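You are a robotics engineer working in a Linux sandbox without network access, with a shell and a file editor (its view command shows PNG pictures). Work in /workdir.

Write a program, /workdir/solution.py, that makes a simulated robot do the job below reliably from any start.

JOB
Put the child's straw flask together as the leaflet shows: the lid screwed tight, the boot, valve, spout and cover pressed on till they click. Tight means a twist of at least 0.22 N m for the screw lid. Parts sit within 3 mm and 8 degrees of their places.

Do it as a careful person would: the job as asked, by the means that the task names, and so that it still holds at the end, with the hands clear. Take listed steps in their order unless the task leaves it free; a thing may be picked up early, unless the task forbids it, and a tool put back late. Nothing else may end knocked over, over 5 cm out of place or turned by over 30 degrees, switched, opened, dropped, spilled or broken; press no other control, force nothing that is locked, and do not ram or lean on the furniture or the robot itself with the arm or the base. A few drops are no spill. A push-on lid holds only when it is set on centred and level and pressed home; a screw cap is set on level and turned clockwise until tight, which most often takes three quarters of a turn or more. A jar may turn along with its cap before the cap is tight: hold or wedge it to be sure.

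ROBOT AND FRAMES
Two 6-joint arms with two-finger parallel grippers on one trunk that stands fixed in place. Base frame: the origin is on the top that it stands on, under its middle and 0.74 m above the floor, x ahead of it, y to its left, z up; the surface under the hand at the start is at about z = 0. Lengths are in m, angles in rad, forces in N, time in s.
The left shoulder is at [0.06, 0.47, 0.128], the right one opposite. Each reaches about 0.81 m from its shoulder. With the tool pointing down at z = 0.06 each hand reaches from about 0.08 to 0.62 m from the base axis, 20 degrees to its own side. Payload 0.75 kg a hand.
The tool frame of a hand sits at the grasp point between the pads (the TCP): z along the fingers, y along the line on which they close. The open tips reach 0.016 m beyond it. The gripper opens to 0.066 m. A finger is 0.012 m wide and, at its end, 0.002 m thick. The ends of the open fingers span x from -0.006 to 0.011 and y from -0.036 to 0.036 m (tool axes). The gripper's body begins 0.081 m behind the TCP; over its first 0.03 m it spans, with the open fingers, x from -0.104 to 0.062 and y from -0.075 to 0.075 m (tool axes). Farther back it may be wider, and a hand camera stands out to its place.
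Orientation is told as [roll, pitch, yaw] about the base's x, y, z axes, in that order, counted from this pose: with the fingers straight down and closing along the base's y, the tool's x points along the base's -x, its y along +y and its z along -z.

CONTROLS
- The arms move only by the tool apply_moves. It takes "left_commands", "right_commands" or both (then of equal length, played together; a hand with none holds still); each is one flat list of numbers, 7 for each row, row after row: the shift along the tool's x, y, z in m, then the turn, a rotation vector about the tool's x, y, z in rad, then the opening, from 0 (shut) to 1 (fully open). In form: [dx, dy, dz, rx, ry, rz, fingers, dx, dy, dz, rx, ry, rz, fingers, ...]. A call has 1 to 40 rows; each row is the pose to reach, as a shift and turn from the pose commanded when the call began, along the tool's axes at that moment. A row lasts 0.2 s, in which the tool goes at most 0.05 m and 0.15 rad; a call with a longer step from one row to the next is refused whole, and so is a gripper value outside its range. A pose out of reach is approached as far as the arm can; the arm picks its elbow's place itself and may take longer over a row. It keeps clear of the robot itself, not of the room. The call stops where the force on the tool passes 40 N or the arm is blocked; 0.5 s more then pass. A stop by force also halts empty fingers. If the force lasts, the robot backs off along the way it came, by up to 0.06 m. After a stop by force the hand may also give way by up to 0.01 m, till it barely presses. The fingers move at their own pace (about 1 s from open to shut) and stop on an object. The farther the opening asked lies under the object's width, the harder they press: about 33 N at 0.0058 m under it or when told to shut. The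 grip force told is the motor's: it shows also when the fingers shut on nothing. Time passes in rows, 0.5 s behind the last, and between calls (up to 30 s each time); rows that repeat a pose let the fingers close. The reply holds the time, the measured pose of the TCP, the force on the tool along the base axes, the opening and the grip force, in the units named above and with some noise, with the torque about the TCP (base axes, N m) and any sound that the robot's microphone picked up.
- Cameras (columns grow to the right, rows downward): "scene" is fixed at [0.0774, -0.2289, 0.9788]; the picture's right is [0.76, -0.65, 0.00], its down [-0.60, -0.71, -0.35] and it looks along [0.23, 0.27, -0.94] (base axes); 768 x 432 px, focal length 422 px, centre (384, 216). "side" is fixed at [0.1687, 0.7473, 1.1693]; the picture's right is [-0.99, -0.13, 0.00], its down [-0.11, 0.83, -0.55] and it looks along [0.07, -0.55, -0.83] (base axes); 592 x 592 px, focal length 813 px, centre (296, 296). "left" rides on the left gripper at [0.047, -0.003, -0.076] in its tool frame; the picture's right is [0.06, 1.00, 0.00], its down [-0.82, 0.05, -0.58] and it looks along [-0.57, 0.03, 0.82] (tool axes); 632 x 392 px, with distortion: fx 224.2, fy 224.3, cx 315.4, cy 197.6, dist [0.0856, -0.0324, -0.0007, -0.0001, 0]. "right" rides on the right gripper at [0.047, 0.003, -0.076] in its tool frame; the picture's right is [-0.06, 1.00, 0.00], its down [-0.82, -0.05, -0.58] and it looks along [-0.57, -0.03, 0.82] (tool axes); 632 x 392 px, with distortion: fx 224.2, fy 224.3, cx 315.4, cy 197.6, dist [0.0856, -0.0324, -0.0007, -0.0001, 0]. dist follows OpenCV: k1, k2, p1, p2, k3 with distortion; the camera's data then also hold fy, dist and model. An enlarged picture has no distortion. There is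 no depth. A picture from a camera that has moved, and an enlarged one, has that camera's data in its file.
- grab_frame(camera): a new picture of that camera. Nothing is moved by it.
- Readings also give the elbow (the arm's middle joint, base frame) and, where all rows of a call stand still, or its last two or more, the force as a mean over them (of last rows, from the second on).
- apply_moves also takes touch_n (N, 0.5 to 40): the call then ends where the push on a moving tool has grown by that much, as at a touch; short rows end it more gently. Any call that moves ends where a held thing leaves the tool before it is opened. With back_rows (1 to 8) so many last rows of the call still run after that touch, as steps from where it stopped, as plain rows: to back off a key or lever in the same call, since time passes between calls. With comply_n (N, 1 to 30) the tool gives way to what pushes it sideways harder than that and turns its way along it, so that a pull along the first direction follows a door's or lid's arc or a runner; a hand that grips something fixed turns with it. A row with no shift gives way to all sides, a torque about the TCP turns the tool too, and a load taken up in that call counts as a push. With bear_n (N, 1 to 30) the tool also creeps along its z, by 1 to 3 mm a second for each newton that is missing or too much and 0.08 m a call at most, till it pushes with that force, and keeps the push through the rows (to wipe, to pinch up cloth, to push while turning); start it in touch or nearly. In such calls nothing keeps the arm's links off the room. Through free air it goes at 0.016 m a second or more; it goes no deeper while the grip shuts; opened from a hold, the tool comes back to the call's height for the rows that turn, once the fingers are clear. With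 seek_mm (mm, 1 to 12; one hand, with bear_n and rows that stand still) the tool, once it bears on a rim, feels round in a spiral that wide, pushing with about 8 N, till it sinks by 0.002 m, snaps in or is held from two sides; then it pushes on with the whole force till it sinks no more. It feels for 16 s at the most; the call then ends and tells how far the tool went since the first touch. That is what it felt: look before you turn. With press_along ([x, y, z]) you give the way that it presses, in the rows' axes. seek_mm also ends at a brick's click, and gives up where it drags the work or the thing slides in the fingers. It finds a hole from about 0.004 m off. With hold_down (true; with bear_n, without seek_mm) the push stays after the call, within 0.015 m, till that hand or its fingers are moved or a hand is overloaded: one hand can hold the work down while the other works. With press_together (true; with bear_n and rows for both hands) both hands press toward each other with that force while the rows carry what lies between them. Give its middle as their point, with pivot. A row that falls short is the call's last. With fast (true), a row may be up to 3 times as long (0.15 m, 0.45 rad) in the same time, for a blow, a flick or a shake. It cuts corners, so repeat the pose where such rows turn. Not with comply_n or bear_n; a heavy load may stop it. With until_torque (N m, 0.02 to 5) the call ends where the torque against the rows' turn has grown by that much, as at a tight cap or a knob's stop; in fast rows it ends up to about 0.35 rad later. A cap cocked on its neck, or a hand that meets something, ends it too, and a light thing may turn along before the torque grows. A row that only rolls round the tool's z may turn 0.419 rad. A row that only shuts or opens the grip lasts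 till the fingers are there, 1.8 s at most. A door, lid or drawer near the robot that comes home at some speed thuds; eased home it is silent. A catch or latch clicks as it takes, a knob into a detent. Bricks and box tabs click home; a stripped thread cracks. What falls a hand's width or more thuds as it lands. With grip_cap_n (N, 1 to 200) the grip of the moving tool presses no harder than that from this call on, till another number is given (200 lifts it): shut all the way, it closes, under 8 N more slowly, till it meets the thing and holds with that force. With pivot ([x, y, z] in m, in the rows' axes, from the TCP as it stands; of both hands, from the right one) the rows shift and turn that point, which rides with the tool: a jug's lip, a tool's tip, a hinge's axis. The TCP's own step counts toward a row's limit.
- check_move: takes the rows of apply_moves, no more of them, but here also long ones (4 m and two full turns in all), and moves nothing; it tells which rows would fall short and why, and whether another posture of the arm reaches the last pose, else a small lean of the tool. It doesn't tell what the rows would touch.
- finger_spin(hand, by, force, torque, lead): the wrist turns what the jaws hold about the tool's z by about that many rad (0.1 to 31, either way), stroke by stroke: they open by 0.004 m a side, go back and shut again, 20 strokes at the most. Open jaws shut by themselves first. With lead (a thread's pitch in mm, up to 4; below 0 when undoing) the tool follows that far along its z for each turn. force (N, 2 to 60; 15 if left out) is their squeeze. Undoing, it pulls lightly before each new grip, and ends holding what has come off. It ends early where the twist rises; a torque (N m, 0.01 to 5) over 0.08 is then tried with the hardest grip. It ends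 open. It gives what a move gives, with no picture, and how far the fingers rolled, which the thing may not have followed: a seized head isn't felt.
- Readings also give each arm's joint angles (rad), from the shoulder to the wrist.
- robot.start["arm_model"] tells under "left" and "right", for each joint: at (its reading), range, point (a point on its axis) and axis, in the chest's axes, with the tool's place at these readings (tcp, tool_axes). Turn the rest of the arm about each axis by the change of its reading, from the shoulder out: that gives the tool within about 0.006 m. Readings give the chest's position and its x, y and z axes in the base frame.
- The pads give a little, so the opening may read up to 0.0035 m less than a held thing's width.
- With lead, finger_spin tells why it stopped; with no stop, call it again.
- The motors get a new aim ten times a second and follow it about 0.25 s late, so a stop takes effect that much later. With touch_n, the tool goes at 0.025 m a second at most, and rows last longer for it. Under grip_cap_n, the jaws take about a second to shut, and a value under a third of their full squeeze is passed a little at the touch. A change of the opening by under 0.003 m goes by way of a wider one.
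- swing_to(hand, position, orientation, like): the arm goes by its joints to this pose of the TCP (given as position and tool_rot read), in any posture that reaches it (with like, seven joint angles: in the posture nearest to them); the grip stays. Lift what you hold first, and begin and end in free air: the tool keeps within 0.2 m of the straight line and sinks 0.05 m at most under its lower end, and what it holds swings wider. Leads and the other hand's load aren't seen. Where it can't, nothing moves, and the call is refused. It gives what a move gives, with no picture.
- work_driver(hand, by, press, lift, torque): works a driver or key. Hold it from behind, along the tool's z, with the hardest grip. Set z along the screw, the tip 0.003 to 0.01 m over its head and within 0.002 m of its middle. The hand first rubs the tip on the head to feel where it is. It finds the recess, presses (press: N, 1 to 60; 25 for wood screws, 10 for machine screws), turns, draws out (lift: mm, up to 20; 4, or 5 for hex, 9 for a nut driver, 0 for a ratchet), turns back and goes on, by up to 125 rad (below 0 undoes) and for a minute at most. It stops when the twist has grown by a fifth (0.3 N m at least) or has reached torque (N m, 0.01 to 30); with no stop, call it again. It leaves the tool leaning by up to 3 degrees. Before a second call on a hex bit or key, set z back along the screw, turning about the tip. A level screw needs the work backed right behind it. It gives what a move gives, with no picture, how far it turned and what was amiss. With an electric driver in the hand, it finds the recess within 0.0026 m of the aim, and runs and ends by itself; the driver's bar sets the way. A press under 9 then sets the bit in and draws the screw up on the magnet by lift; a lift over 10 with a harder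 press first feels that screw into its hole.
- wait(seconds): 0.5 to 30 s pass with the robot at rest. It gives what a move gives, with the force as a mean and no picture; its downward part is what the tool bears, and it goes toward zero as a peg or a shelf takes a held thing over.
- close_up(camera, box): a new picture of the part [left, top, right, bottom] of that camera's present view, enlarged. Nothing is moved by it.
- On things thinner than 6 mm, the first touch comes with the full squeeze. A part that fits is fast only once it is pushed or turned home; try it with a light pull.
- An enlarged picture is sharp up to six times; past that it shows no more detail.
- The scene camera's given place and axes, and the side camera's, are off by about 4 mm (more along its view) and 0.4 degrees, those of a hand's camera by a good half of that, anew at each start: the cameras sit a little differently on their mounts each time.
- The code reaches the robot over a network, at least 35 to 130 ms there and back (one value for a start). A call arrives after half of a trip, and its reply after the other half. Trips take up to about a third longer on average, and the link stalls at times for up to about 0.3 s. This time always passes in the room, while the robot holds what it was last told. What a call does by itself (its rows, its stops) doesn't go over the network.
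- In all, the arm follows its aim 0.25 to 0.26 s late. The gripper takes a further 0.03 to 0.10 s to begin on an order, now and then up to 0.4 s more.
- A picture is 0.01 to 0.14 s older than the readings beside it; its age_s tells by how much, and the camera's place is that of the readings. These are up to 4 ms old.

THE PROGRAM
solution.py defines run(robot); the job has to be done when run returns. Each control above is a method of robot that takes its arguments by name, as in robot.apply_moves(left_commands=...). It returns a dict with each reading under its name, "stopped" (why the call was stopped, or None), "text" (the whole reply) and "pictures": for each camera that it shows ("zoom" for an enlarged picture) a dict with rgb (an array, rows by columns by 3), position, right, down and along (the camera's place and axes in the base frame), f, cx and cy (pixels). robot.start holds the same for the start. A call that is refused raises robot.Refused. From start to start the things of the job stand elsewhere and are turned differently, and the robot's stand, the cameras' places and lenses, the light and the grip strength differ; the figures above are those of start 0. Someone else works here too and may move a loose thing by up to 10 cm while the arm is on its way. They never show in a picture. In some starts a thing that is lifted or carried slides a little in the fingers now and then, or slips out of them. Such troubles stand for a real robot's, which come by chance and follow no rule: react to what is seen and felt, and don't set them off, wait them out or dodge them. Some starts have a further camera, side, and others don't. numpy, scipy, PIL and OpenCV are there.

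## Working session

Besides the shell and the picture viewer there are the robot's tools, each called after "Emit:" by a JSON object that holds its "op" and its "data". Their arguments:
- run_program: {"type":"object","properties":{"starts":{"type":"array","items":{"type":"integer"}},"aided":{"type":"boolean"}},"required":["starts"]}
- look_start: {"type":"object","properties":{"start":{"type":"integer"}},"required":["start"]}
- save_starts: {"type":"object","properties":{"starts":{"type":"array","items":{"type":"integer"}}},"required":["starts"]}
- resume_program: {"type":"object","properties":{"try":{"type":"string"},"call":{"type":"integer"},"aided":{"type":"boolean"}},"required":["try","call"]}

Start 0 reads:
clock: 0.0
left_position: [0.3102, 0.1715, 0.2614]
left_tool_rot: [0.009, 0.007, 0.0]
left_force: [0.6, 0.1, 0.3]
left_wrist_torque: [0.02, 0.04, 0.01]
left_opening: 0.066
left_finger_force: 0.1
left_joint angles: [0.873, 0.12, 0.0, 1.309, 0.0, 1.724, 0.873]
left_elbow: [0.121, 0.3969, 0.4189]
right_position: [0.3423, -0.0901, 0.2112]
right_tool_rot: [-0.009, 0.007, 0.0]
right_force: [0.8, 0.0, 0.4]
right_wrist_torque: [0.02, 0.0, 0.01]
right_opening: 0.066
right_finger_force: 0.1
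right_joint angles: [0.932, 0.422, 0.0, 1.037, 0.0, 1.695, 0.93]
right_elbow: [0.1661, -0.3281, 0.3768]
chest position: [0.0, 0.0, 0.128]
chest axes: [[1.0, 0.0004, 0.0], [-0.0004, 1.0, 0.0], [0.0, 0.0, 1.0]]
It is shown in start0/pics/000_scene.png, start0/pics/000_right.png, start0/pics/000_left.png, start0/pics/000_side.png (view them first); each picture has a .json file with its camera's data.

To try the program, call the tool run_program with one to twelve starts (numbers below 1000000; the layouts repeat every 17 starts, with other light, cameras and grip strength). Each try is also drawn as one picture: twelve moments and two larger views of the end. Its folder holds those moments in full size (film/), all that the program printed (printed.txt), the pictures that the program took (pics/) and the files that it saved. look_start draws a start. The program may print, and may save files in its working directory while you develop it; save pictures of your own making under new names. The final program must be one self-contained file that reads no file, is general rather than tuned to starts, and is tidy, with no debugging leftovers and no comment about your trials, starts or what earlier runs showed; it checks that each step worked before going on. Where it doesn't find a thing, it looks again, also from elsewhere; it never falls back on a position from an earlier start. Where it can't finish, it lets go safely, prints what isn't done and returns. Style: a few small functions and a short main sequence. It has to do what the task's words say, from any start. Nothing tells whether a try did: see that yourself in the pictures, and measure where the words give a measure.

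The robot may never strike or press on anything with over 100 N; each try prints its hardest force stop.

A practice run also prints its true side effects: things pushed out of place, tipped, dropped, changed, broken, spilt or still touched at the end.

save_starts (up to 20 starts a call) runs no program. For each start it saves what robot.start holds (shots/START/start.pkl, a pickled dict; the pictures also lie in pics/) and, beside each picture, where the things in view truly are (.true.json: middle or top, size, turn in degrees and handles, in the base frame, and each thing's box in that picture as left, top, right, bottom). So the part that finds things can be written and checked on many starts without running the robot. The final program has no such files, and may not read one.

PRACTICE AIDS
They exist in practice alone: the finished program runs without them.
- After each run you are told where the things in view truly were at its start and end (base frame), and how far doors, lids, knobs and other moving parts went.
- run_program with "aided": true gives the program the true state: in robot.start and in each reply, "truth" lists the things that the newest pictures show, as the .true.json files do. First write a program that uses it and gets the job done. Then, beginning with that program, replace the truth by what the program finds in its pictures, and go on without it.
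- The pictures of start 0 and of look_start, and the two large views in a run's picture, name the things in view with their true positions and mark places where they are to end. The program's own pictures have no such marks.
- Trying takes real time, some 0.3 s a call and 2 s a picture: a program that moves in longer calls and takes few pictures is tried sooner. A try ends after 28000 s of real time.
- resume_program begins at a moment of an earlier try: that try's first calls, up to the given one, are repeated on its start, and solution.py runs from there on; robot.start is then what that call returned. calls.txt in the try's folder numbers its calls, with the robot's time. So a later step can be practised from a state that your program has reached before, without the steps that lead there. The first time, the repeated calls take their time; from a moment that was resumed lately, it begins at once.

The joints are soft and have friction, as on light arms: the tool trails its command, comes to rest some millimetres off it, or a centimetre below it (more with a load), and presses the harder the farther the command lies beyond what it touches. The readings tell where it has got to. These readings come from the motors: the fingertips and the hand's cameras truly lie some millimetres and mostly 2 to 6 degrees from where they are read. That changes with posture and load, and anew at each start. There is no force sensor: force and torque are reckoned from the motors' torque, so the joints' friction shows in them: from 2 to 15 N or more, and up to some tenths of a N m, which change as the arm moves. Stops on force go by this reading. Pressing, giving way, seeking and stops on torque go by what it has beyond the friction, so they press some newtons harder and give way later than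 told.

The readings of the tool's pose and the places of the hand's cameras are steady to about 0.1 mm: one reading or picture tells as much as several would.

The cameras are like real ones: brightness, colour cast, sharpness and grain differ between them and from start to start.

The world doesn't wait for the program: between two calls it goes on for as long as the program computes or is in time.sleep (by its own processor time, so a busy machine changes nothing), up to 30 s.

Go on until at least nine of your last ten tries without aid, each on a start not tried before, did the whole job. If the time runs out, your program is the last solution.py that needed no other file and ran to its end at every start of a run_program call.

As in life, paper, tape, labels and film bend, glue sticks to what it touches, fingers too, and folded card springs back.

```bash
cd /workdir; ls -laR . | head -50; for f in start0/pics/*.json; do echo $f; cat $f; echo; done; nproc; free -g; python3 -c "import sys,numpy,scipy,cv2,PIL;print(sys.version,numpy.__version__,scipy.__version__,cv2.__version__,PIL.__version__)"; pip list 2>/dev/null
```

```text
.:
total 16
drwxr-xr-x  4 agent agent 4096 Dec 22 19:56 .
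drwxr-xr-x 22 root  root  4096 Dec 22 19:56 ..
drwxr-xr-x  2 agent agent 4096 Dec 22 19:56 pics
drwxr-xr-x  3 agent agent 4096 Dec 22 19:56 start0

./pics:
total 8
drwxr-xr-x 2 agent agent 4096 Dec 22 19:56 .
drwxr-xr-x 4 agent agent 4096 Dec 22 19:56 ..

./start0:
total 12
drwxr-xr-x 3 agent agent 4096 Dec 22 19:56 .
drwxr-xr-x 4 agent agent 4096 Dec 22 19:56 ..
drwxr-xr-x 2 agent agent 4096 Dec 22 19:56 pics

./start0/pics:
total 1760
drwxr-xr-x 2 agent agent   4096 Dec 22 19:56 .
drwxr-xr-x 3 agent agent   4096 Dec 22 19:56 ..
-rw-r--r-- 1 agent agent    275 Jan  1  1970 000_left.json
-rw-r--r-- 1 agent agent 376236 Jan  1  1970 000_left.png
-rw-r--r-- 1 agent agent    280 Jan  1  1970 000_right.json
-rw-r--r-- 1 agent agent 350872 Jan  1  1970 000_right.png
-rw-r--r-- 1 agent agent    199 Jan  1  1970 000_scene.json
-rw-r--r-- 1 agent agent 518231 Jan  1  1970 000_scene.png
-rw-r--r-- 1 agent agent    199 Jan  1  1970 000_side.json
-rw-r--r-- 1 agent agent 526386 Jan  1  1970 000_side.png
start0/pics/000_left.json
{"position": [0.2643, 0.1682, 0.338], "right": [-0.0603, 0.9981, 0.0086], "down": [0.8204, 0.0446, 0.57], "along": [0.5686, 0.0415, -0.8216], "f": 224.2, "cx": 315.4, "cy": 197.6, "fy": 224.3, "dist": [0.0856, -0.0324, -0.0007, -0.0001, 0], "model": "radial", "age_s": 0.016}
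start0/pics/000_right.json
{"position": [0.2956, -0.087, 0.2868], "right": [0.0588, 0.9982, -0.0099], "down": [0.8205, -0.0427, 0.5701], "along": [0.5687, -0.0416, -0.8215], "f": 224.2, "cx": 315.4, "cy": 197.6, "fy": 224.3, "dist": [0.0856, -0.0324, -0.0007, -0.0001, 0], "model": "radial", "age_s": 0.038}
start0/pics/000_scene.json
{"position": [0.0774, -0.2289, 0.9788], "right": [0.7635, -0.6459, 0.0], "down": [-0.6041, -0.7141, -0.3537], "along": [0.2285, 0.2701, -0.9353], "f": 422.5, "cx": 384.0, "cy": 216.0, "age_s": 0.022}
start0/pics/000_side.json
{"position": [0.1687, 0.7473, 1.1693], "right": [-0.9913, -0.1315, 0.0], "down": [-0.1095, 0.8256, -0.5535], "along": [0.0728, -0.5487, -0.8328], "f": 813.3, "cx": 296.0, "cy": 296.0, "age_s": 0.041}
2
               total        used        free      shared  buff/cache   available
Mem:               3           0           3           0           0           3
Swap:              0           0           0
3.13.15 (main, Aug  5 2026, 12:25:43) [GCC 15.3.0] 2.3.5 1.16.1 4.12.0 12.3.0
```

View /workdir/start0/pics/000_scene.png

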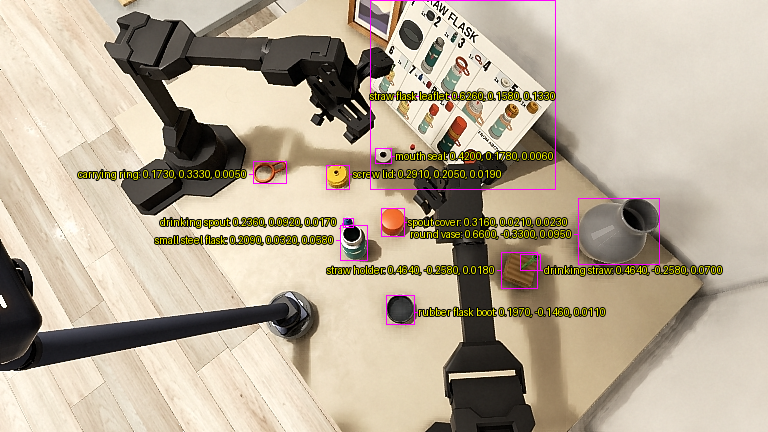

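View /workdir/start0/pics/000_right.png

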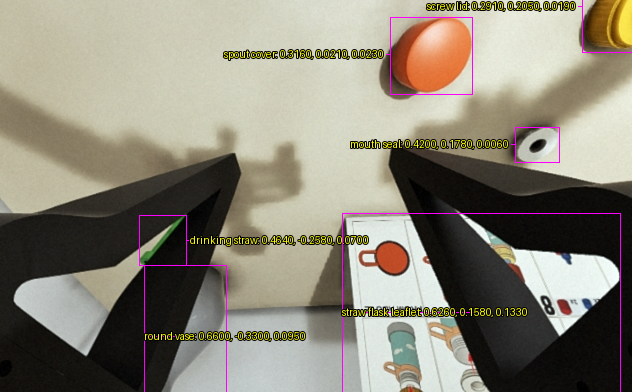

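View /workdir/start0/pics/000_left.png

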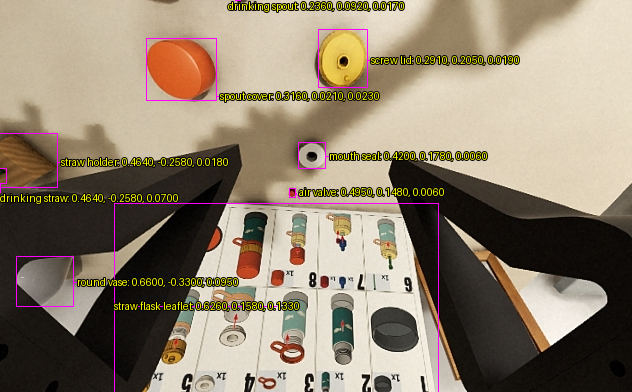

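View /workdir/start0/pics/000_side.png

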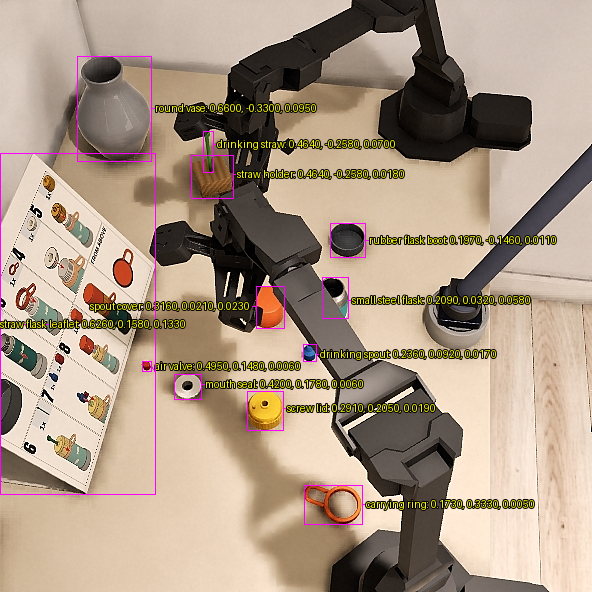

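Emit:
{"op": "save_starts", "data": {"starts": [0,1,2,3,4,5,6,7,8,9,10,11,12,13,14,15,16]}}

```text
shots/0: start.pkl, pics/000_scene.true.json, pics/000_right.true.json, pics/000_left.true.json, pics/000_side.true.json
shots/1: start.pkl, pics/000_scene.true.json, pics/000_right.true.json, pics/000_left.true.json, pics/000_side.true.json
shots/2: start.pkl, pics/000_scene.true.json, pics/000_right.true.json, pics/000_left.true.json, pics/000_side.true.json
shots/3: start.pkl, pics/000_scene.true.json, pics/000_right.true.json, pics/000_left.true.json, pics/000_side.true.json
shots/4: start.pkl, pics/000_scene.true.json, pics/000_right.true.json, pics/000_left.true.json, pics/000_side.true.json
shots/5: start.pkl, pics/000_scene.true.json, pics/000_right.true.json, pics/000_left.true.json, pics/000_side.true.json
shots/6: start.pkl, pics/000_scene.true.json, pics/000_right.true.json, pics/000_left.true.json, pics/000_side.true.json
shots/7: start.pkl, pics/000_scene.true.json, pics/000_right.true.json, pics/000_left.true.json, pics/000_side.true.json
shots/8: start.pkl, pics/000_scene.true.json, pics/000_right.true.json, pics/000_left.true.json, pics/000_side.true.json
shots/9: start.pkl, pics/000_scene.true.json, pics/000_right.true.json, pics/000_left.true.json, pics/000_side.true.json
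shots/10: start.pkl, pics/000_scene.true.json, pics/000_right.true.json, pics/000_left.true.json, pics/000_side.true.json
shots/11: start.pkl, pics/000_scene.true.json, pics/000_right.true.json, pics/000_left.true.json, pics/000_side.true.json
shots/12: start.pkl, pics/000_scene.true.json, pics/000_right.true.json, pics/000_left.true.json, pics/000_side.true.json
shots/13: start.pkl, pics/000_scene.true.json, pics/000_right.true.json, pics/000_left.true.json, pics/000_side.true.json
shots/14: start.pkl, pics/000_scene.true.json, pics/000_right.true.json, pics/000_left.true.json, pics/000_side.true.json
shots/15: start.pkl, pics/000_scene.true.json, pics/000_right.true.json, pics/000_left.true.json, pics/000_side.true.json
shots/16: start.pkl, pics/000_scene.true.json, pics/000_right.true.json, pics/000_left.true.json, pics/000_side.true.json
```

```bash
cd /workdir; ls shots/0 shots/0/pics; cat shots/0/pics/000_scene.true.json; echo; python3 -c "
import pickle
d=pickle.load(open('shots/0/start.pkl','rb'))
for k,v in d.items():
    if k=='pictures':
        for c,p in v.items(): print(c,{a:(b.shape if a=='rgb' else b) for a,b in p.items()})
    else: print(k,repr(v))
"
```

```text
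shots/0:
pics
start.pkl

shots/0/pics:
000_left.json
000_left.png
000_left.true.json
000_right.json
000_right.png
000_right.true.json
000_scene.json
000_scene.png
000_scene.true.json
000_side.json
000_side.png
000_side.true.json
{"time_s": 0.0, "things": [{"name": "rubber flask boot", "centre": [0.197, -0.146, 0.011], "size": [0.062, 0.062, 0.022], "yaw": -98.0, "tilt": 0, "foot_top_z": [0.0, 0.022], "box": [386, 295, 414, 324]}, {"name": "carrying ring", "centre": [0.173, 0.333, 0.005], "size": [0.089, 0.055, 0.01], "yaw": -13.0, "tilt": 0, "foot_top_z": [0.0, 0.01], "box": [253, 161, 286, 183]}, {"name": "mouth seal", "centre": [0.42, 0.178, 0.006], "size": [0.042, 0.042, 0.012], "yaw": -131.0, "tilt": 0, "foot_top_z": [0.0, 0.012], "box": [375, 148, 391, 163]}, {"name": "drinking straw", "centre": [0.464, -0.258, 0.07], "size": [0.014, 0.014, 0.13], "yaw": 113.0, "tilt": 0, "foot_top_z": [0.005, 0.135], "box": [520, 254, 540, 270]}, {"name": "small steel flask", "centre": [0.209, 0.032, 0.058], "size": [0.055, 0.055, 0.116], "yaw": -92.0, "tilt": 0, "foot_top_z": [0.0, 0.116], "box": [340, 225, 367, 260]}, {"name": "screw lid", "centre": [0.291, 0.205, 0.019], "size": [0.056, 0.056, 0.038], "yaw": 23.0, "tilt": 0, "foot_top_z": [0.0, 0.038], "box": [326, 165, 349, 189]}, {"name": "air valve", "centre": [0.495, 0.148, 0.006], "size": [0.012, 0.012, 0.012], "yaw": -126.0, "tilt": 0, "foot_top_z": [0.0, 0.012]}, {"name": "drinking spout", "centre": [0.236, 0.092, 0.017], "size": [0.021, 0.021, 0.033], "yaw": -83.0, "tilt": 0, "foot_top_z": [0.0, 0.033], "box": [343, 218, 353, 227]}, {"name": "spout cover", "centre": [0.316, 0.021, 0.023], "size": [0.056, 0.056, 0.046], "yaw": -157.0, "tilt": 0, "foot_top_z": [0.0, 0.046], "box": [381, 208, 404, 236]}, {"name": "straw holder",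 "centre": [0.464, -0.258, 0.018], "size": [0.06, 0.06, 0.036], "yaw": -61.0, "tilt": 0, "foot_top_z": [0.0, 0.036], "box": [501, 252, 537, 288]}, {"name": "straw flask leaflet", "centre": [0.626, 0.158, 0.133], "size": [0.42, 0.193, 0.265], "yaw": -91.0, "tilt": 0, "foot_top_z": [0.0, 0.265], "box": [370, 0, 555, 189]}, {"name": "round vase", "centre": [0.66, -0.33, 0.095], "size": [0.138, 0.136, 0.19], "yaw": -70.0, "tilt": 0, "foot_top_z": [0.0, 0.19], "box": [578, 198, 659, 264]}]}
stopped None
text 'clock: 0.0\nleft_position: [0.3102, 0.1715, 0.2614]\nleft_tool_rot: [0.009, 0.007, 0.0]\nleft_force: [0.6, 0.1, 0.3]\nleft_wrist_torque: [0.02, 0.04, 0.01]\nleft_opening: 0.066\nleft_finger_force: 0.1\nleft_joint angles: [0.873, 0.12, 0.0, 1.309, 0.0, 1.724, 0.873]\nleft_elbow: [0.121, 0.3969, 0.4189]\nright_position: [0.3423, -0.0901, 0.2112]\nright_tool_rot: [-0.009, 0.007, 0.0]\nright_force: [0.8, 0.0, 0.4]\nright_wrist_torque: [0.02, 0.0, 0.01]\nright_opening: 0.066\nright_finger_force: 0.1\nright_joint angles: [0.932, 0.422, 0.0, 1.037, 0.0, 1.695, 0.93]\nright_elbow: [0.1661, -0.3281, 0.3768]\nchest position: [0.0, 0.0, 0.128]\nchest axes: [[1.0, 0.0004, 0.0], [-0.0004, 1.0, 0.0], [0.0, 0.0, 1.0]]'
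clock 0.0
left_position [0.3102, 0.1715, 0.2614]
left_tool_rot [0.009, 0.007, 0.0]
left_force [0.6, 0.1, 0.3]
left_wrist_torque [0.02, 0.04, 0.01]
left_opening 0.066
left_finger_force 0.1
left_joint angles [0.873, 0.12, 0.0, 1.309, 0.0, 1.724, 0.873]
left_elbow [0.121, 0.3969, 0.4189]
right_position [0.3423, -0.0901, 0.2112]
right_tool_rot [-0.009, 0.007, 0.0]
right_force [0.8, 0.0, 0.4]
right_wrist_torque [0.02, 0.0, 0.01]
right_opening 0.066
right_finger_force 0.1
right_joint angles [0.932, 0.422, 0.0, 1.037, 0.0, 1.695, 0.93]
right_elbow [0.1661, -0.3281, 0.3768]
chest position [0.0, 0.0, 0.128]
chest axes [[1.0, 0.0004, 0.0], [-0.0004, 1.0, 0.0], [0.0, 0.0, 1.0]]
scene {'position': array([ 0.0774, -0.2289,  0.9788]), 'right': array([ 0.7635, -0.6459,  0.    ]), 'down': array([-0.6041, -0.7141, -0.3537]), 'along': array([ 0.2285,  0.2701, -0.9353]), 'f': 422.5, 'cx': 384.0, 'cy': 216.0, 'age_s': 0.022, 'rgb': (432, 768, 3)}
right {'position': array([ 0.2956, -0.087 ,  0.2868]), 'right': array([ 0.0588,  0.9982, -0.0099]), 'down': array([ 0.8205, -0.0427,  0.5701]), 'along': array([ 0.5687, -0.0416, -0.8215]), 'f': 224.2, 'cx': 315.4, 'cy': 197.6, 'fy': 224.3, 'dist': array([ 0.0856, -0.0324, -0.0007, -0.0001,  0.    ]), 'model': 'radial', 'age_s': 0.038, 'rgb': (392, 632, 3)}
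left {'position': array([0.2643, 0.1682, 0.338 ]), 'right': array([-0.0603,  0.9981,  0.0086]), 'down': array([0.8204, 0.0446, 0.57  ]), 'along': array([ 0.5686,  0.0415, -0.8216]), 'f': 224.2, 'cx': 315.4, 'cy': 197.6, 'fy': 224.3, 'dist': array([ 0.0856, -0.0324, -0.0007, -0.0001,  0.    ]), 'model': 'radial', 'age_s': 0.016, 'rgb': (392, 632, 3)}
side {'position': array([0.1687, 0.7473, 1.1693]), 'right': array([-0.9913, -0.1315,  0.    ]), 'down': array([-0.1095,  0.8256, -0.5535]), 'along': array([ 0.0728, -0.5487, -0.8328]), 'f': 813.3, 'cx': 296.0, 'cy': 296.0, 'age_s': 0.041, 'rgb': (592, 592, 3)}
arm_model {'left': {'at': [0.87336, 0.11973, 0.0, 1.30952, -0.00017, 1.72351, 0.87284], 'range': [[-3.05433, 3.05433], [-1.81514, 1.22173], [0.0, 0.0], [0.03491, 3.10669], [-3.05433, 3.05433], [-1.8326, 2.19911], [-3.05433, 3.05433]], 'point': [[0.06, 0.47, -0.048], [0.06, 0.47, 0.0], [0.06, 0.47, 0.0], [0.121, 0.3972, 0.2908], [0.2481, 0.2455, 0.319], [0.3117, 0.1696, 0.3331], [0.311, 0.1705, 0.2284]], 'axis': [[0.0, 0.0, -1.0], [0.7665, 0.6422, 0.0], [0.0, 0.0, 0.0], [0.7665, 0.6422, 0.0], [-0.6358, 0.7588, -0.1411], [0.7665, 0.6423, 0.0002], [0.007, -0.0087, 0.9999]], 'slides': [False, False, False, False, False, False, False], 'tcp': [0.3104, 0.1713, 0.1334], 'tool_axes': [[-1.0, -0.0002, 0.0062], [-0.0002, 1.0, 0.0087], [-0.0062, 0.0087, -0.9999]]}, 'right': {'at': [0.93183, 0.42202, 0.0, 1.0369, 0.00035, 1.69402, 0.93078], 'range': [[-3.05433, 3.05433], [-1.81514, 1.22173], [0.0, 0.0], [0.03491, 3.10669], [-3.05433, 3.05433], [-1.8326, 2.19911], [-3.05433, 3.05433]], 'point': [[0.06, -0.47, -0.048], [0.06, -0.47, 0.0], [0.06, -0.47, 0.0], [0.1657, -0.3278, 0.2493], [0.2842, -0.1682, 0.2717], [0.3435, -0.0885, 0.2828], [0.3428, -0.0894, 0.1781]], 'axis': [[0.0, 0.0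, 1.0], [-0.8027, 0.5964, 0.0], [0.0, 0.0, 0.0], [-0.8027, 0.5964, 0.0], [0.5927, 0.7977, 0.1117], [-0.8027, 0.5964, 0.0004], [-0.0071, -0.0089, -0.9999]], 'slides': [False, False, False, False, False, False, False], 'tcp': [0.3422, -0.0903, 0.0831], 'tool_axes': [[-1.0, -0.0002, 0.0063], [-0.0003, 1.0, -0.0089], [-0.0063, -0.0089, -0.9999]]}}
```

```bash
cd /workdir; mkdir -p tmp; cat > tmp/a.py <<'E'
import json,glob,pickle,numpy as np
from PIL import Image
for s in range(17):
    T={}
    for f in glob.glob(f'shots/{s}/pics/*.true.json'):
        for t in json.load(open(f))['things']: T[t['name']]=t
    d=pickle.load(open(f'shots/{s}/start.pkl','rb'))
    print('---',s,list(d['pictures']),d['left_position'],d['right_position'],d['chest position'],d['pictures']['scene']['position'],d['pictures']['scene']['f'],d['pictures']['scene']['rgb'].shape)
    for n,t in T.items(): print('   ',n,t['centre'],t['size'],t['yaw'],t['tilt'],{k:v for k,v in t.items() if k not in('name','centre','size','yaw','tilt','foot_top_z','box')})
ims=[Image.open(f'shots/{s}/pics/000_scene.png') for s in range(17)]
for k in range(3):
    W=Image.new('RGB',(768*2,432*3))
    for i,im in enumerate(ims[k*6:k*6+6]): W.paste(im,((i%2)*768,(i//2)*432))
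    W.save(f'tmp/m{k}.png')
E
python3 tmp/a.py
```

```text
--- 0 ['scene', 'right', 'left', 'side'] [0.3102, 0.1715, 0.2614] [0.3423, -0.0901, 0.2112] [0.0, 0.0, 0.128] [ 0.0774 -0.2289  0.9788] 422.5 (432, 768, 3)
    rubber flask boot [0.197, -0.146, 0.011] [0.062, 0.062, 0.022] -98.0 0 {}
    carrying ring [0.173, 0.333, 0.005] [0.089, 0.055, 0.01] -13.0 0 {}
    mouth seal [0.42, 0.178, 0.006] [0.042, 0.042, 0.012] -131.0 0 {}
    drinking straw [0.464, -0.258, 0.07] [0.014, 0.014, 0.13] 113.0 0 {}
    small steel flask [0.209, 0.032, 0.058] [0.055, 0.055, 0.116] -92.0 0 {}
    screw lid [0.291, 0.205, 0.019] [0.056, 0.056, 0.038] 23.0 0 {}
    air valve [0.495, 0.148, 0.006] [0.012, 0.012, 0.012] -126.0 0 {}
    drinking spout [0.236, 0.092, 0.017] [0.021, 0.021, 0.033] -83.0 0 {}
    spout cover [0.316, 0.021, 0.023] [0.056, 0.056, 0.046] -157.0 0 {}
    straw holder [0.464, -0.258, 0.018] [0.06, 0.06, 0.036] -61.0 0 {}
    straw flask leaflet [0.626, 0.158, 0.133] [0.42, 0.193, 0.265] -91.0 0 {}
    round vase [0.66, -0.33, 0.095] [0.138, 0.136, 0.19] -70.0 0 {}
--- 1 ['scene', 'right', 'left', 'side'] [0.306, 0.179, 0.2714] [0.3436, -0.086, 0.2109] [-0.0001, 0.0002, 0.1279] [0.3301 0.1352 1.111 ] 551.1 (432, 768, 3)
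    rubber flask boot [0.207, 0.075, 0.011] [0.062, 0.062, 0.022] 77.0 0 {}
    carrying ring [0.1, 0.248, 0.005] [0.089, 0.055, 0.01] 55.0 0 {}
    mouth seal [0.368, 0.238, 0.006] [0.042, 0.042, 0.012] -77.0 0 {}
    drinking straw [0.347, -0.321, 0.07] [0.014, 0.014, 0.13] 75.0 0 {}
    small steel flask [0.239, 0.392, 0.058] [0.055, 0.055, 0.116] -58.0 0 {}
    screw lid [0.272, -0.083, 0.019] [0.056, 0.056, 0.038] -91.0 0 {}
    air valve [0.43, -0.363, 0.006] [0.012, 0.012, 0.012] -74.0 0 {}
    drinking spout [0.339, -0.027, 0.017] [0.021, 0.021, 0.033] -1.0 0 {}
    spout cover [0.197, -0.279, 0.023] [0.056, 0.056, 0.046] 47.0 0 {}
    straw flask leaflet [0.536, 0.058, 0.133] [0.42, 0.193, 0.265] -91.0 0 {}
    straw holder [0.347, -0.321, 0.018] [0.06, 0.06, 0.036] -99.0 0 {}
    round vase [0.61, -0.38, 0.095] [0.138, 0.136, 0.19] -70.0 0 {}
--- 2 ['scene', 'right', 'left', 'side'] [0.4318, 0.3979, 0.2468] [0.3527, -0.0347, 0.2104] [0.0001, 0.0, 0.128] [-0.1383  0.2393  1.046 ] 539.1 (432, 768, 3)
    rubber flask boot [0.209, 0.081, 0.011] [0.062, 0.062, 0.022] 7.0 0 {}
    carrying ring [0.229, 0.339, 0.005] [0.089, 0.055, 0.01] -152.0 0 {}
    mouth seal [0.126, 0.164, 0.006] [0.042, 0.042, 0.012] -39.0 0 {}
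    drinking straw [0.249, -0.361, 0.07] [0.014, 0.014, 0.13] 52.0 0 {}
    small steel flask [0.097, 0.286, 0.058] [0.055, 0.055, 0.116] -39.0 0 {}
    screw lid [0.239, -0.256, 0.019] [0.056, 0.056, 0.038] -59.0 0 {}
    air valve [0.194, -0.034, 0.006] [0.012, 0.012, 0.012] 175.0 0 {}
    drinking spout [0.228, -0.012, 0.017] [0.021, 0.021, 0.033] 175.0 0 {}
    spout cover [0.081, -0.275, 0.023] [0.056, 0.056, 0.046] 15.0 0 {}
    photo frame [0.533, 0.461, 0.104] [0.165, 0.085, 0.209] -78.0 1 {}
    straw flask leaflet [0.432, 0.091, 0.133] [0.42, 0.193, 0.265] -95.0 0 {}
    straw holder [0.249, -0.361, 0.018] [0.06, 0.06, 0.036] -122.0 0 {}
    round vase [0.51, -0.38, 0.095] [0.138, 0.136, 0.19] -70.0 0 {}
--- 3 ['scene', 'right', 'left', 'side'] [0.3533, 0.0296, 0.21] [0.3211, -0.2685, 0.2751] [0.0001, 0.0001, 0.128] [-0.027   0.0324  0.9907] 502.2 (432, 768, 3)
    rubber flask boot [0.267, -0.178, 0.011] [0.062, 0.062, 0.022] 148.0 0 {}
    carrying ring [0.329, 0.215, 0.005] [0.089, 0.055, 0.01] -4.0 0 {}
    mouth seal [0.419, 0.188, 0.006] [0.042, 0.042, 0.012] 116.0 0 {}
    drinking straw [0.386, -0.318, 0.07] [0.014, 0.014, 0.13] 65.0 0 {}
    small steel flask [0.298, -0.007, 0.058] [0.055, 0.055, 0.116] -156.0 0 {}
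    screw lid [0.148, 0.002, 0.019] [0.056, 0.056, 0.038] -157.0 0 {}
    air valve [0.212, 0.044, 0.006] [0.012, 0.012, 0.012] 156.0 0 {}
    drinking spout [0.308, -0.3, 0.017] [0.021, 0.021, 0.033] 49.0 0 {}
    spout cover [0.33, -0.454, 0.023] [0.056, 0.056, 0.046] 12.0 0 {}
    straw flask leaflet [0.586, -0.042, 0.133] [0.42, 0.193, 0.265] -87.0 0 {}
    straw holder [0.386, -0.318, 0.018] [0.06, 0.06, 0.036] -109.0 0 {}
    round vase [0.61, -0.43, 0.095] [0.138, 0.136, 0.19] -70.0 0 {}
--- 4 ['scene', 'right', 'left', 'side'] [0.29, 0.003, 0.2101] [0.2579, -0.3296, 0.2881] [-0.0001, 0.0001, 0.1279] [-0.0065 -0.0711  1.0386] 593.5 (432, 768, 3)
    rubber flask boot [0.225, -0.16, 0.011] [0.062, 0.062, 0.022] 138.0 0 {}
    carrying ring [0.234, 0.308, 0.005] [0.089, 0.055, 0.01] 41.0 0 {}
    mouth seal [0.248, -0.069, 0.006] [0.042, 0.042, 0.012] -155.0 0 {}
    drinking straw [0.233, -0.423, 0.07] [0.014, 0.014, 0.13] 115.0 4 {}
    small steel flask [0.234, 0.081, 0.058] [0.055, 0.055, 0.116] -167.0 0 {}
    screw lid [0.035, -0.2, 0.019] [0.056, 0.056, 0.038] -136.0 0 {}
    air valve [0.316, -0.165, 0.006] [0.012, 0.012, 0.012] -135.0 0 {}
    drinking spout [0.303, 0.041, 0.017] [0.021, 0.021, 0.033] -102.0 0 {}
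    spout cover [0.262, -0.271, 0.023] [0.056, 0.056, 0.046] -25.0 0 {}
    straw flask leaflet [0.5, -0.041, 0.133] [0.42, 0.193, 0.265] -85.0 0 {}
    straw holder [0.232, -0.426, 0.018] [0.06, 0.06, 0.036] -59.0 0 {}
    round vase [0.56, -0.48, 0.095] [0.138, 0.136, 0.19] -70.0 0 {}
--- 5 ['scene', 'right', 'left', 'side'] [0.3965, 0.4698, 0.267] [0.3664, -0.3793, 0.2707] [-0.0001, -0.0001, 0.1282] [-0.1329  0.0303  1.1193] 558.3 (432, 768, 3)
    rubber flask boot [0.074, -0.323, 0.011] [0.062, 0.062, 0.022] 82.0 0 {}
    carrying ring [0.092, 0.181, 0.005] [0.089, 0.055, 0.01] -78.0 0 {}
    mouth seal [0.224, 0.136, 0.006] [0.042, 0.042, 0.012] -130.0 0 {}
    drinking straw [0.284, -0.371, 0.07] [0.014, 0.014, 0.13] 60.0 0 {}
    small steel flask [0.176, -0.219, 0.058] [0.055, 0.055, 0.116] -20.0 0 {}
    screw lid [0.207, -0.088, 0.019] [0.056, 0.056, 0.038] -15.0 0 {}
    air valve [0.312, -0.064, 0.006] [0.012, 0.012, 0.012] 51.0 0 {}
    drinking spout [0.235, -0.284, 0.017] [0.021, 0.021, 0.033] -113.0 0 {}
    spout cover [0.183, 0.009, 0.023] [0.056, 0.056, 0.046] -170.0 0 {}
    photo frame [0.533, 0.361, 0.104] [0.165, 0.085, 0.209] -78.0 1 {}
    round vase [0.51, -0.48, 0.095] [0.138, 0.136, 0.19] -70.0 0 {}
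    straw holder [0.284, -0.371, 0.018] [0.06, 0.06, 0.036] -114.0 0 {}
    straw flask leaflet [0.469, -0.058, 0.133] [0.42, 0.193, 0.265] -88.0 0 {}
    salt mill [0.52, 0.8, 0.09] [0.056, 0.056, 0.18] -90.0 0 {}
--- 6 ['scene', 'right', 'left', 'side'] [0.3356, 0.1132, 0.2637] [0.3126, -0.1668, 0.213] [-0.0001, 0.0, 0.128] [0.0101 0.1299 1.0362] 359.8 (432, 768, 3)
    rubber flask boot [0.301, 0.042, 0.011] [0.062, 0.062, 0.022] 180.0 0 {}
    carrying ring [0.123, 0.023, 0.005] [0.089, 0.055, 0.01] -179.0 0 {}
    mouth seal [0.137, 0.133, 0.006] [0.042, 0.042, 0.012] -104.0 0 {}
    drinking straw [0.209, -0.406, 0.07] [0.014, 0.014, 0.13] 120.0 0 {}
    small steel flask [0.227, 0.31, 0.058] [0.055, 0.055, 0.116] -17.0 0 {}
    screw lid [0.26, -0.307, 0.019] [0.056, 0.056, 0.038] -176.0 0 {}
    air valve [0.307, -0.392, 0.006] [0.012, 0.012, 0.012] -113.0 0 {}
    drinking spout [0.291, -0.119, 0.017] [0.021, 0.021, 0.033] 151.0 0 {}
    spout cover [0.257, -0.215, 0.023] [0.056, 0.056, 0.046] -13.0 0 {}
    straw flask leaflet [0.514, 0.001, 0.133] [0.42, 0.193, 0.265] -89.0 0 {}
    straw holder [0.209, -0.406, 0.018] [0.06, 0.06, 0.036] -54.0 0 {}
    round vase [0.56, -0.43, 0.095] [0.138, 0.136, 0.19] -70.0 0 {}
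    photo frame [0.583, 0.411, 0.104] [0.165, 0.085, 0.209] -78.0 1 {}
--- 7 ['scene', 'right', 'left', 'side'] [0.3452, 0.079, 0.2111] [0.2954, -0.1948, 0.2695] [0.0001, -0.0001, 0.1278] [-0.168   0.1401  1.2913] 593.5 (432, 768, 3)
    rubber flask boot [0.416, -0.168, 0.011] [0.062, 0.062, 0.022] 33.0 0 {}
    carrying ring [0.256, 0.295, 0.005] [0.089, 0.055, 0.01] -106.0 0 {}
    mouth seal [0.373, 0.141, 0.006] [0.042, 0.042, 0.012] 86.0 0 {}
    drinking straw [0.37, -0.302, 0.07] [0.014, 0.014, 0.13] 67.0 0 {}
    small steel flask [0.218, 0.096, 0.058] [0.055, 0.055, 0.116] -160.0 0 {}
    screw lid [0.271, -0.166, 0.019] [0.056, 0.056, 0.038] -74.0 0 {}
    air valve [0.346, -0.075, 0.006] [0.012, 0.012, 0.012] -7.0 0 {}
    drinking spout [0.317, 0.007, 0.017] [0.021, 0.021, 0.033] 98.0 0 {}
    spout cover [0.175, -0.226, 0.023] [0.056, 0.056, 0.046] -57.0 0 {}
    straw holder [0.37, -0.302, 0.018] [0.06, 0.06, 0.036] -107.0 0 {}
    straw flask leaflet [0.589, -0.083, 0.133] [0.42, 0.193, 0.265] -90.0 0 {}
    round vase [0.61, -0.43, 0.095] [0.138, 0.136, 0.19] -70.0 0 {}
    photo frame [0.633, 0.411, 0.104] [0.165, 0.085, 0.209] -78.0 1 {}
--- 8 ['scene', 'right', 'left', 'side'] [0.3139, 0.1651, 0.2765] [0.3208, -0.1509, 0.2122] [-0.0001, -0.0001, 0.1281] [-0.1152  0.0298  0.9707] 568.4 (432, 768, 3)
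    rubber flask boot [0.165, 0.109, 0.011] [0.062, 0.062, 0.022] -78.0 0 {}
    carrying ring [0.218, 0.228, 0.005] [0.089, 0.055, 0.01] -26.0 0 {}
    mouth seal [0.244, 0.054, 0.006] [0.042, 0.042, 0.012] -102.0 0 {}
    drinking straw [0.259, -0.452, 0.07] [0.014, 0.014, 0.13] 112.0 0 {}
    small steel flask [0.359, -0.132, 0.058] [0.055, 0.055, 0.116] 47.0 0 {}
    screw lid [0.27, -0.179, 0.019] [0.056, 0.056, 0.038] -82.0 0 {}
    air valve [0.295, 0.036, 0.006] [0.012, 0.012, 0.012] 164.0 0 {}
    drinking spout [0.325, -0.279, 0.017] [0.021, 0.021, 0.033] 61.0 0 {}
    spout cover [0.138, -0.187, 0.023] [0.056, 0.056, 0.046] 106.0 0 {}
    straw flask leaflet [0.552, -0.003, 0.133] [0.42, 0.193, 0.265] -89.0 0 {}
    straw holder [0.259, -0.452, 0.018] [0.06, 0.06, 0.036] -62.0 0 {}
    photo frame [0.583, 0.361, 0.104] [0.165, 0.085, 0.209] -78.0 1 {}
    round vase [0.56, -0.48, 0.095] [0.138, 0.136, 0.19] -70.0 0 {}
--- 9 ['scene', 'right', 'left', 'side'] [0.3342, 0.1183, 0.2115] [0.3206, -0.1513, 0.2122] [0.0001, -0.0, 0.1278] [0.0869 0.1078 1.0186] 321.2 (432, 768, 3)
    rubber flask boot [0.338, -0.1, 0.011] [0.062, 0.062, 0.022] 25.0 0 {}
    carrying ring [0.365, 0.166, 0.005] [0.089, 0.055, 0.01] 122.0 0 {}
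    mouth seal [0.177, 0.174, 0.006] [0.042, 0.042, 0.012] -53.0 0 {}
    drinking straw [0.395, -0.401, 0.07] [0.014, 0.014, 0.13] 95.0 0 {}
    small steel flask [0.24, 0.065, 0.058] [0.055, 0.055, 0.116] -146.0 0 {}
    screw lid [0.246, -0.37, 0.019] [0.056, 0.056, 0.038] 71.0 0 {}
    air valve [0.417, 0.052, 0.006] [0.012, 0.012, 0.012] 57.0 0 {}
    drinking spout [0.308, -0.206, 0.017] [0.021, 0.021, 0.033] 118.0 0 {}
    spout cover [0.182, -0.065, 0.023] [0.056, 0.056, 0.046] 31.0 0 {}
    straw flask leaflet [0.596, -0.024, 0.133] [0.42, 0.193, 0.265] -96.0 0 {}
    straw holder [0.395, -0.401, 0.018] [0.06, 0.06, 0.036] -79.0 0 {}
--- 10 ['scene', 'right', 'left', 'side'] [0.3394, 0.1019, 0.2115] [0.3718, -0.1917, 0.212] [0.0, 0.0, 0.1282] [ 0.062  -0.0441  0.9806] 593.5 (432, 768, 3)
    rubber flask boot [0.326, -0.131, 0.011] [0.062, 0.062, 0.022] -61.0 0 {}
    carrying ring [0.197, 0.241, 0.005] [0.089, 0.055, 0.01] 84.0 0 {}
    mouth seal [0.417, 0.24, 0.006] [0.042, 0.042, 0.012] -151.0 0 {}
    drinking straw [0.284, -0.339, 0.07] [0.014, 0.014, 0.13] 121.0 0 {}
    small steel flask [0.371, 0.098, 0.058] [0.055, 0.055, 0.116] -110.0 0 {}
    screw lid [0.273, 0.141, 0.019] [0.056, 0.056, 0.038] 109.0 0 {}
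    air valve [0.356, -0.018, 0.006] [0.012, 0.012, 0.012] -136.0 0 {}
    drinking spout [0.204, 0.109, 0.017] [0.021, 0.021, 0.033] -144.0 0 {}
    spout cover [0.144, -0.085, 0.023] [0.056, 0.056, 0.046] -160.0 0 {}
    straw holder [0.284, -0.339, 0.018] [0.06, 0.06, 0.036] -53.0 0 {}
    straw flask leaflet [0.592, 0.1, 0.133] [0.42, 0.193, 0.265] -85.0 0 {}
    round vase [0.61, -0.38, 0.095] [0.138, 0.136, 0.19] -70.0 0 {}
--- 11 ['scene', 'right', 'left', 'side'] [0.3001, 0.1885, 0.2651] [0.3353, -0.113, 0.2112] [0.0001, -0.0002, 0.1279] [-0.0013 -0.2062  1.0755] 593.5 (432, 768, 3)
    rubber flask boot [0.239, 0.099, 0.011] [0.062, 0.062, 0.022] -175.0 0 {}
    carrying ring [0.247, -0.068, 0.005] [0.089, 0.055, 0.01] -178.0 0 {}
    mouth seal [0.201, 0.327, 0.006] [0.042, 0.042, 0.012] -52.0 0 {}
    drinking straw [0.275, -0.345, 0.07] [0.014, 0.014, 0.13] 71.0 0 {}
    small steel flask [0.13, 0.008, 0.058] [0.055, 0.055, 0.116] 17.0 0 {}
    screw lid [0.351, -0.177, 0.019] [0.056, 0.056, 0.038] -164.0 0 {}
    air valve [0.434, -0.358, 0.006] [0.012, 0.012, 0.012] 131.0 0 {}
    drinking spout [0.197, 0.003, 0.017] [0.021, 0.021, 0.033] 123.0 0 {}
    spout cover [0.349, -0.019, 0.023] [0.056, 0.056, 0.046] -29.0 0 {}
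    straw flask leaflet [0.54, -0.063, 0.133] [0.42, 0.193, 0.265] -86.0 0 {}
    straw holder [0.275, -0.345, 0.018] [0.06, 0.06, 0.036] -103.0 0 {}
    photo frame [0.583, 0.411, 0.104] [0.165, 0.085, 0.209] -78.0 1 {}
    round vase [0.56, -0.43, 0.095] [0.138, 0.136, 0.19] -70.0 0 {}
--- 12 ['scene', 'right', 'left', 'side'] [0.3539, 0.0247, 0.2136] [0.3349, -0.2974, 0.3015] [0.0001, -0.0001, 0.1279] [-0.0969 -0.0213  0.6451] 298.4 (432, 768, 3)
    rubber flask boot [0.277, -0.233, 0.011] [0.062, 0.062, 0.022] -127.0 0 {}
    carrying ring [0.331, 0.066, 0.005] [0.089, 0.055, 0.01] 70.0 0 {}
    mouth seal [0.228, 0.122, 0.006] [0.042, 0.042, 0.012] -119.0 0 {}
    drinking straw [0.391, -0.336, 0.07] [0.014, 0.014, 0.13] 86.0 0 {}
    small steel flask [0.363, -0.071, 0.058] [0.055, 0.055, 0.116] 117.0 0 {}
    screw lid [0.139, -0.341, 0.019] [0.056, 0.056, 0.038] -71.0 0 {}
    air valve [0.293, -0.13, 0.006] [0.012, 0.012, 0.012] -54.0 0 {}
    drinking spout [0.111, -0.016, 0.017] [0.021, 0.021, 0.033] 60.0 0 {}
    spout cover [0.235, -0.008, 0.023] [0.056, 0.056, 0.046] -151.0 0 {}
    straw flask leaflet [0.559, -0.018, 0.133] [0.42, 0.193, 0.265] -84.0 0 {}
    straw holder [0.391, -0.336, 0.018] [0.06, 0.06, 0.036] -88.0 0 {}
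    round vase [0.61, -0.43, 0.095] [0.138, 0.136, 0.19] -70.0 0 {}
--- 13 ['scene', 'right', 'left', 'side'] [0.3505, 0.0541, 0.2104] [0.3848, -0.3211, 0.2748] [-0.0, 0.0001, 0.1279] [-0.018  -0.2085  1.0238] 545.0 (432, 768, 3)
    rubber flask boot [0.268, -0.088, 0.011] [0.062, 0.062, 0.022] -101.0 0 {}
    carrying ring [0.274, 0.188, 0.005] [0.089, 0.055, 0.01] -60.0 0 {}
    mouth seal [0.364, 0.064, 0.006] [0.042, 0.042, 0.012] -42.0 0 {}
    drinking straw [0.267, -0.458, 0.07] [0.014, 0.014, 0.13] 126.0 0 {}
    small steel flask [0.055, 0.112, 0.058] [0.055, 0.055, 0.116] 107.0 0 {}
    screw lid [0.24, 0.034, 0.019] [0.056, 0.056, 0.038] -134.0 0 {}
    air valve [0.096, -0.1, 0.006] [0.012, 0.012, 0.012] 22.0 0 {}
    drinking spout [0.381, -0.206, 0.017] [0.021, 0.021, 0.033] 27.0 0 {}
    spout cover [0.217, -0.244, 0.023] [0.056, 0.056, 0.046] -7.0 0 {}
    straw flask leaflet [0.517, -0.071, 0.133] [0.42, 0.193, 0.265] -91.0 0 {}
    straw holder [0.267, -0.458, 0.018] [0.06, 0.06, 0.036] -48.0 0 {}
    round vase [0.56, -0.53, 0.095] [0.138, 0.136, 0.19] -70.0 0 {}
    photo frame [0.583, 0.311, 0.104] [0.165, 0.085, 0.209] -78.0 1 {}
--- 14 ['scene', 'right', 'left', 'side'] [0.3509, 0.0491, 0.2107] [0.3318, -0.2552, 0.2392] [-0.0, 0.0001, 0.128] [0.032  0.0213 1.082 ] 382.1 (432, 768, 3)
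    rubber flask boot [0.269, -0.059, 0.011] [0.062, 0.062, 0.022] -96.0 0 {}
    carrying ring [0.583, 0.162, 0.005] [0.089, 0.055, 0.01] -5.0 0 {}
    mouth seal [0.432, 0.033, 0.006] [0.042, 0.042, 0.012] -58.0 0 {}
    drinking straw [0.277, -0.498, 0.07] [0.014, 0.014, 0.13] 93.0 0 {}
    small steel flask [0.2, 0.27, 0.058] [0.055, 0.055, 0.116] 163.0 0 {}
    screw lid [0.381, -0.146, 0.019] [0.056, 0.056, 0.038] -46.0 0 {}
    air valve [0.409, -0.306, 0.006] [0.012, 0.012, 0.012] -64.0 0 {}
    drinking spout [0.338, -0.329, 0.017] [0.021, 0.021, 0.033] 65.0 0 {}
    spout cover [0.27, -0.22, 0.023] [0.056, 0.056, 0.046] 43.0 0 {}
    straw holder [0.277, -0.498, 0.018] [0.06, 0.06, 0.036] -81.0 0 {}
    straw flask leaflet [0.647, -0.17, 0.133] [0.42, 0.193, 0.265] -85.0 0 {}
    photo frame [0.683, 0.311, 0.104] [0.165, 0.085, 0.209] -78.0 1 {}
--- 15 ['scene', 'right', 'left', 'side'] [0.3794, 0.177, 0.2114] [0.3814, -0.1728, 0.2124] [0.0001, 0.0, 0.1277] [-0.3542  0.6894  1.1558] 593.5 (432, 768, 3)
    rubber flask boot [0.096, -0.181, 0.011] [0.062, 0.062, 0.022] 155.0 0 {}
    carrying ring [0.464, 0.331, 0.005] [0.089, 0.055, 0.01] 60.0 0 {}
    mouth seal [0.167, 0.031, 0.006] [0.042, 0.042, 0.012] 131.0 0 {}
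    drinking straw [0.464, -0.264, 0.07] [0.014, 0.014, 0.13] 122.0 0 {}
    small steel flask [0.365, 0.12, 0.058] [0.055, 0.055, 0.116] 168.0 0 {}
    screw lid [0.309, -0.177, 0.019] [0.056, 0.056, 0.038] 56.0 0 {}
    air valve [0.22, 0.169, 0.006] [0.012, 0.012, 0.012] -145.0 0 {}
    drinking spout [0.563, -0.23, 0.017] [0.021, 0.021, 0.033] -22.0 0 {}
    spout cover [0.356, 0.009, 0.023] [0.056, 0.056, 0.046] -91.0 0 {}
    straw holder [0.464, -0.264, 0.018] [0.06, 0.06, 0.036] -52.0 0 {}
    straw flask leaflet [0.642, 0.014, 0.133] [0.42, 0.193, 0.265] -88.0 0 {}
    photo frame [0.683, 0.411, 0.104] [0.165, 0.085, 0.209] -78.0 1 {}
    round vase [0.66, -0.43, 0.095] [0.138, 0.136, 0.19] -70.0 0 {}
--- 16 ['scene', 'right', 'left', 'side'] [0.344, 0.0842, 0.2111] [0.365, -0.2044, 0.2126] [0.0001, -0.0001, 0.1278] [0.2614 0.0771 1.0314] 536.6 (432, 768, 3)
    rubber flask boot [0.154, -0.209, 0.011] [0.062, 0.062, 0.022] 21.0 0 {}
    carrying ring [0.139, 0.156, 0.005] [0.089, 0.055, 0.01] -85.0 0 {}
    mouth seal [0.243, 0.374, 0.006] [0.042, 0.042, 0.012] 26.0 0 {}
    drinking straw [0.11, -0.323, 0.07] [0.014, 0.014, 0.13] 95.0 0 {}
    small steel flask [0.148, -0.092, 0.058] [0.055, 0.055, 0.116] -59.0 0 {}
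    screw lid [0.171, 0.264, 0.019] [0.056, 0.056, 0.038] -148.0 0 {}
    air valve [0.254, 0.047, 0.006] [0.012, 0.012, 0.012] 93.0 0 {}
    drinking spout [-0.074, -0.1, 0.017] [0.021, 0.021, 0.033] -137.0 0 {}
    spout cover [0.184, 0.008, 0.023] [0.056, 0.056, 0.046] 13.0 0 {}
    straw flask leaflet [0.446, 0.065, 0.133] [0.42, 0.193, 0.265] -92.0 0 {}
    round vase [0.46, -0.38, 0.095] [0.138, 0.136, 0.19] -70.0 0 {}
    straw holder [0.11, -0.323, 0.018] [0.06, 0.06, 0.036] -79.0 0 {}
    photo frame [0.483, 0.461, 0.104] [0.165, 0.085, 0.209] -78.0 1 {}
```

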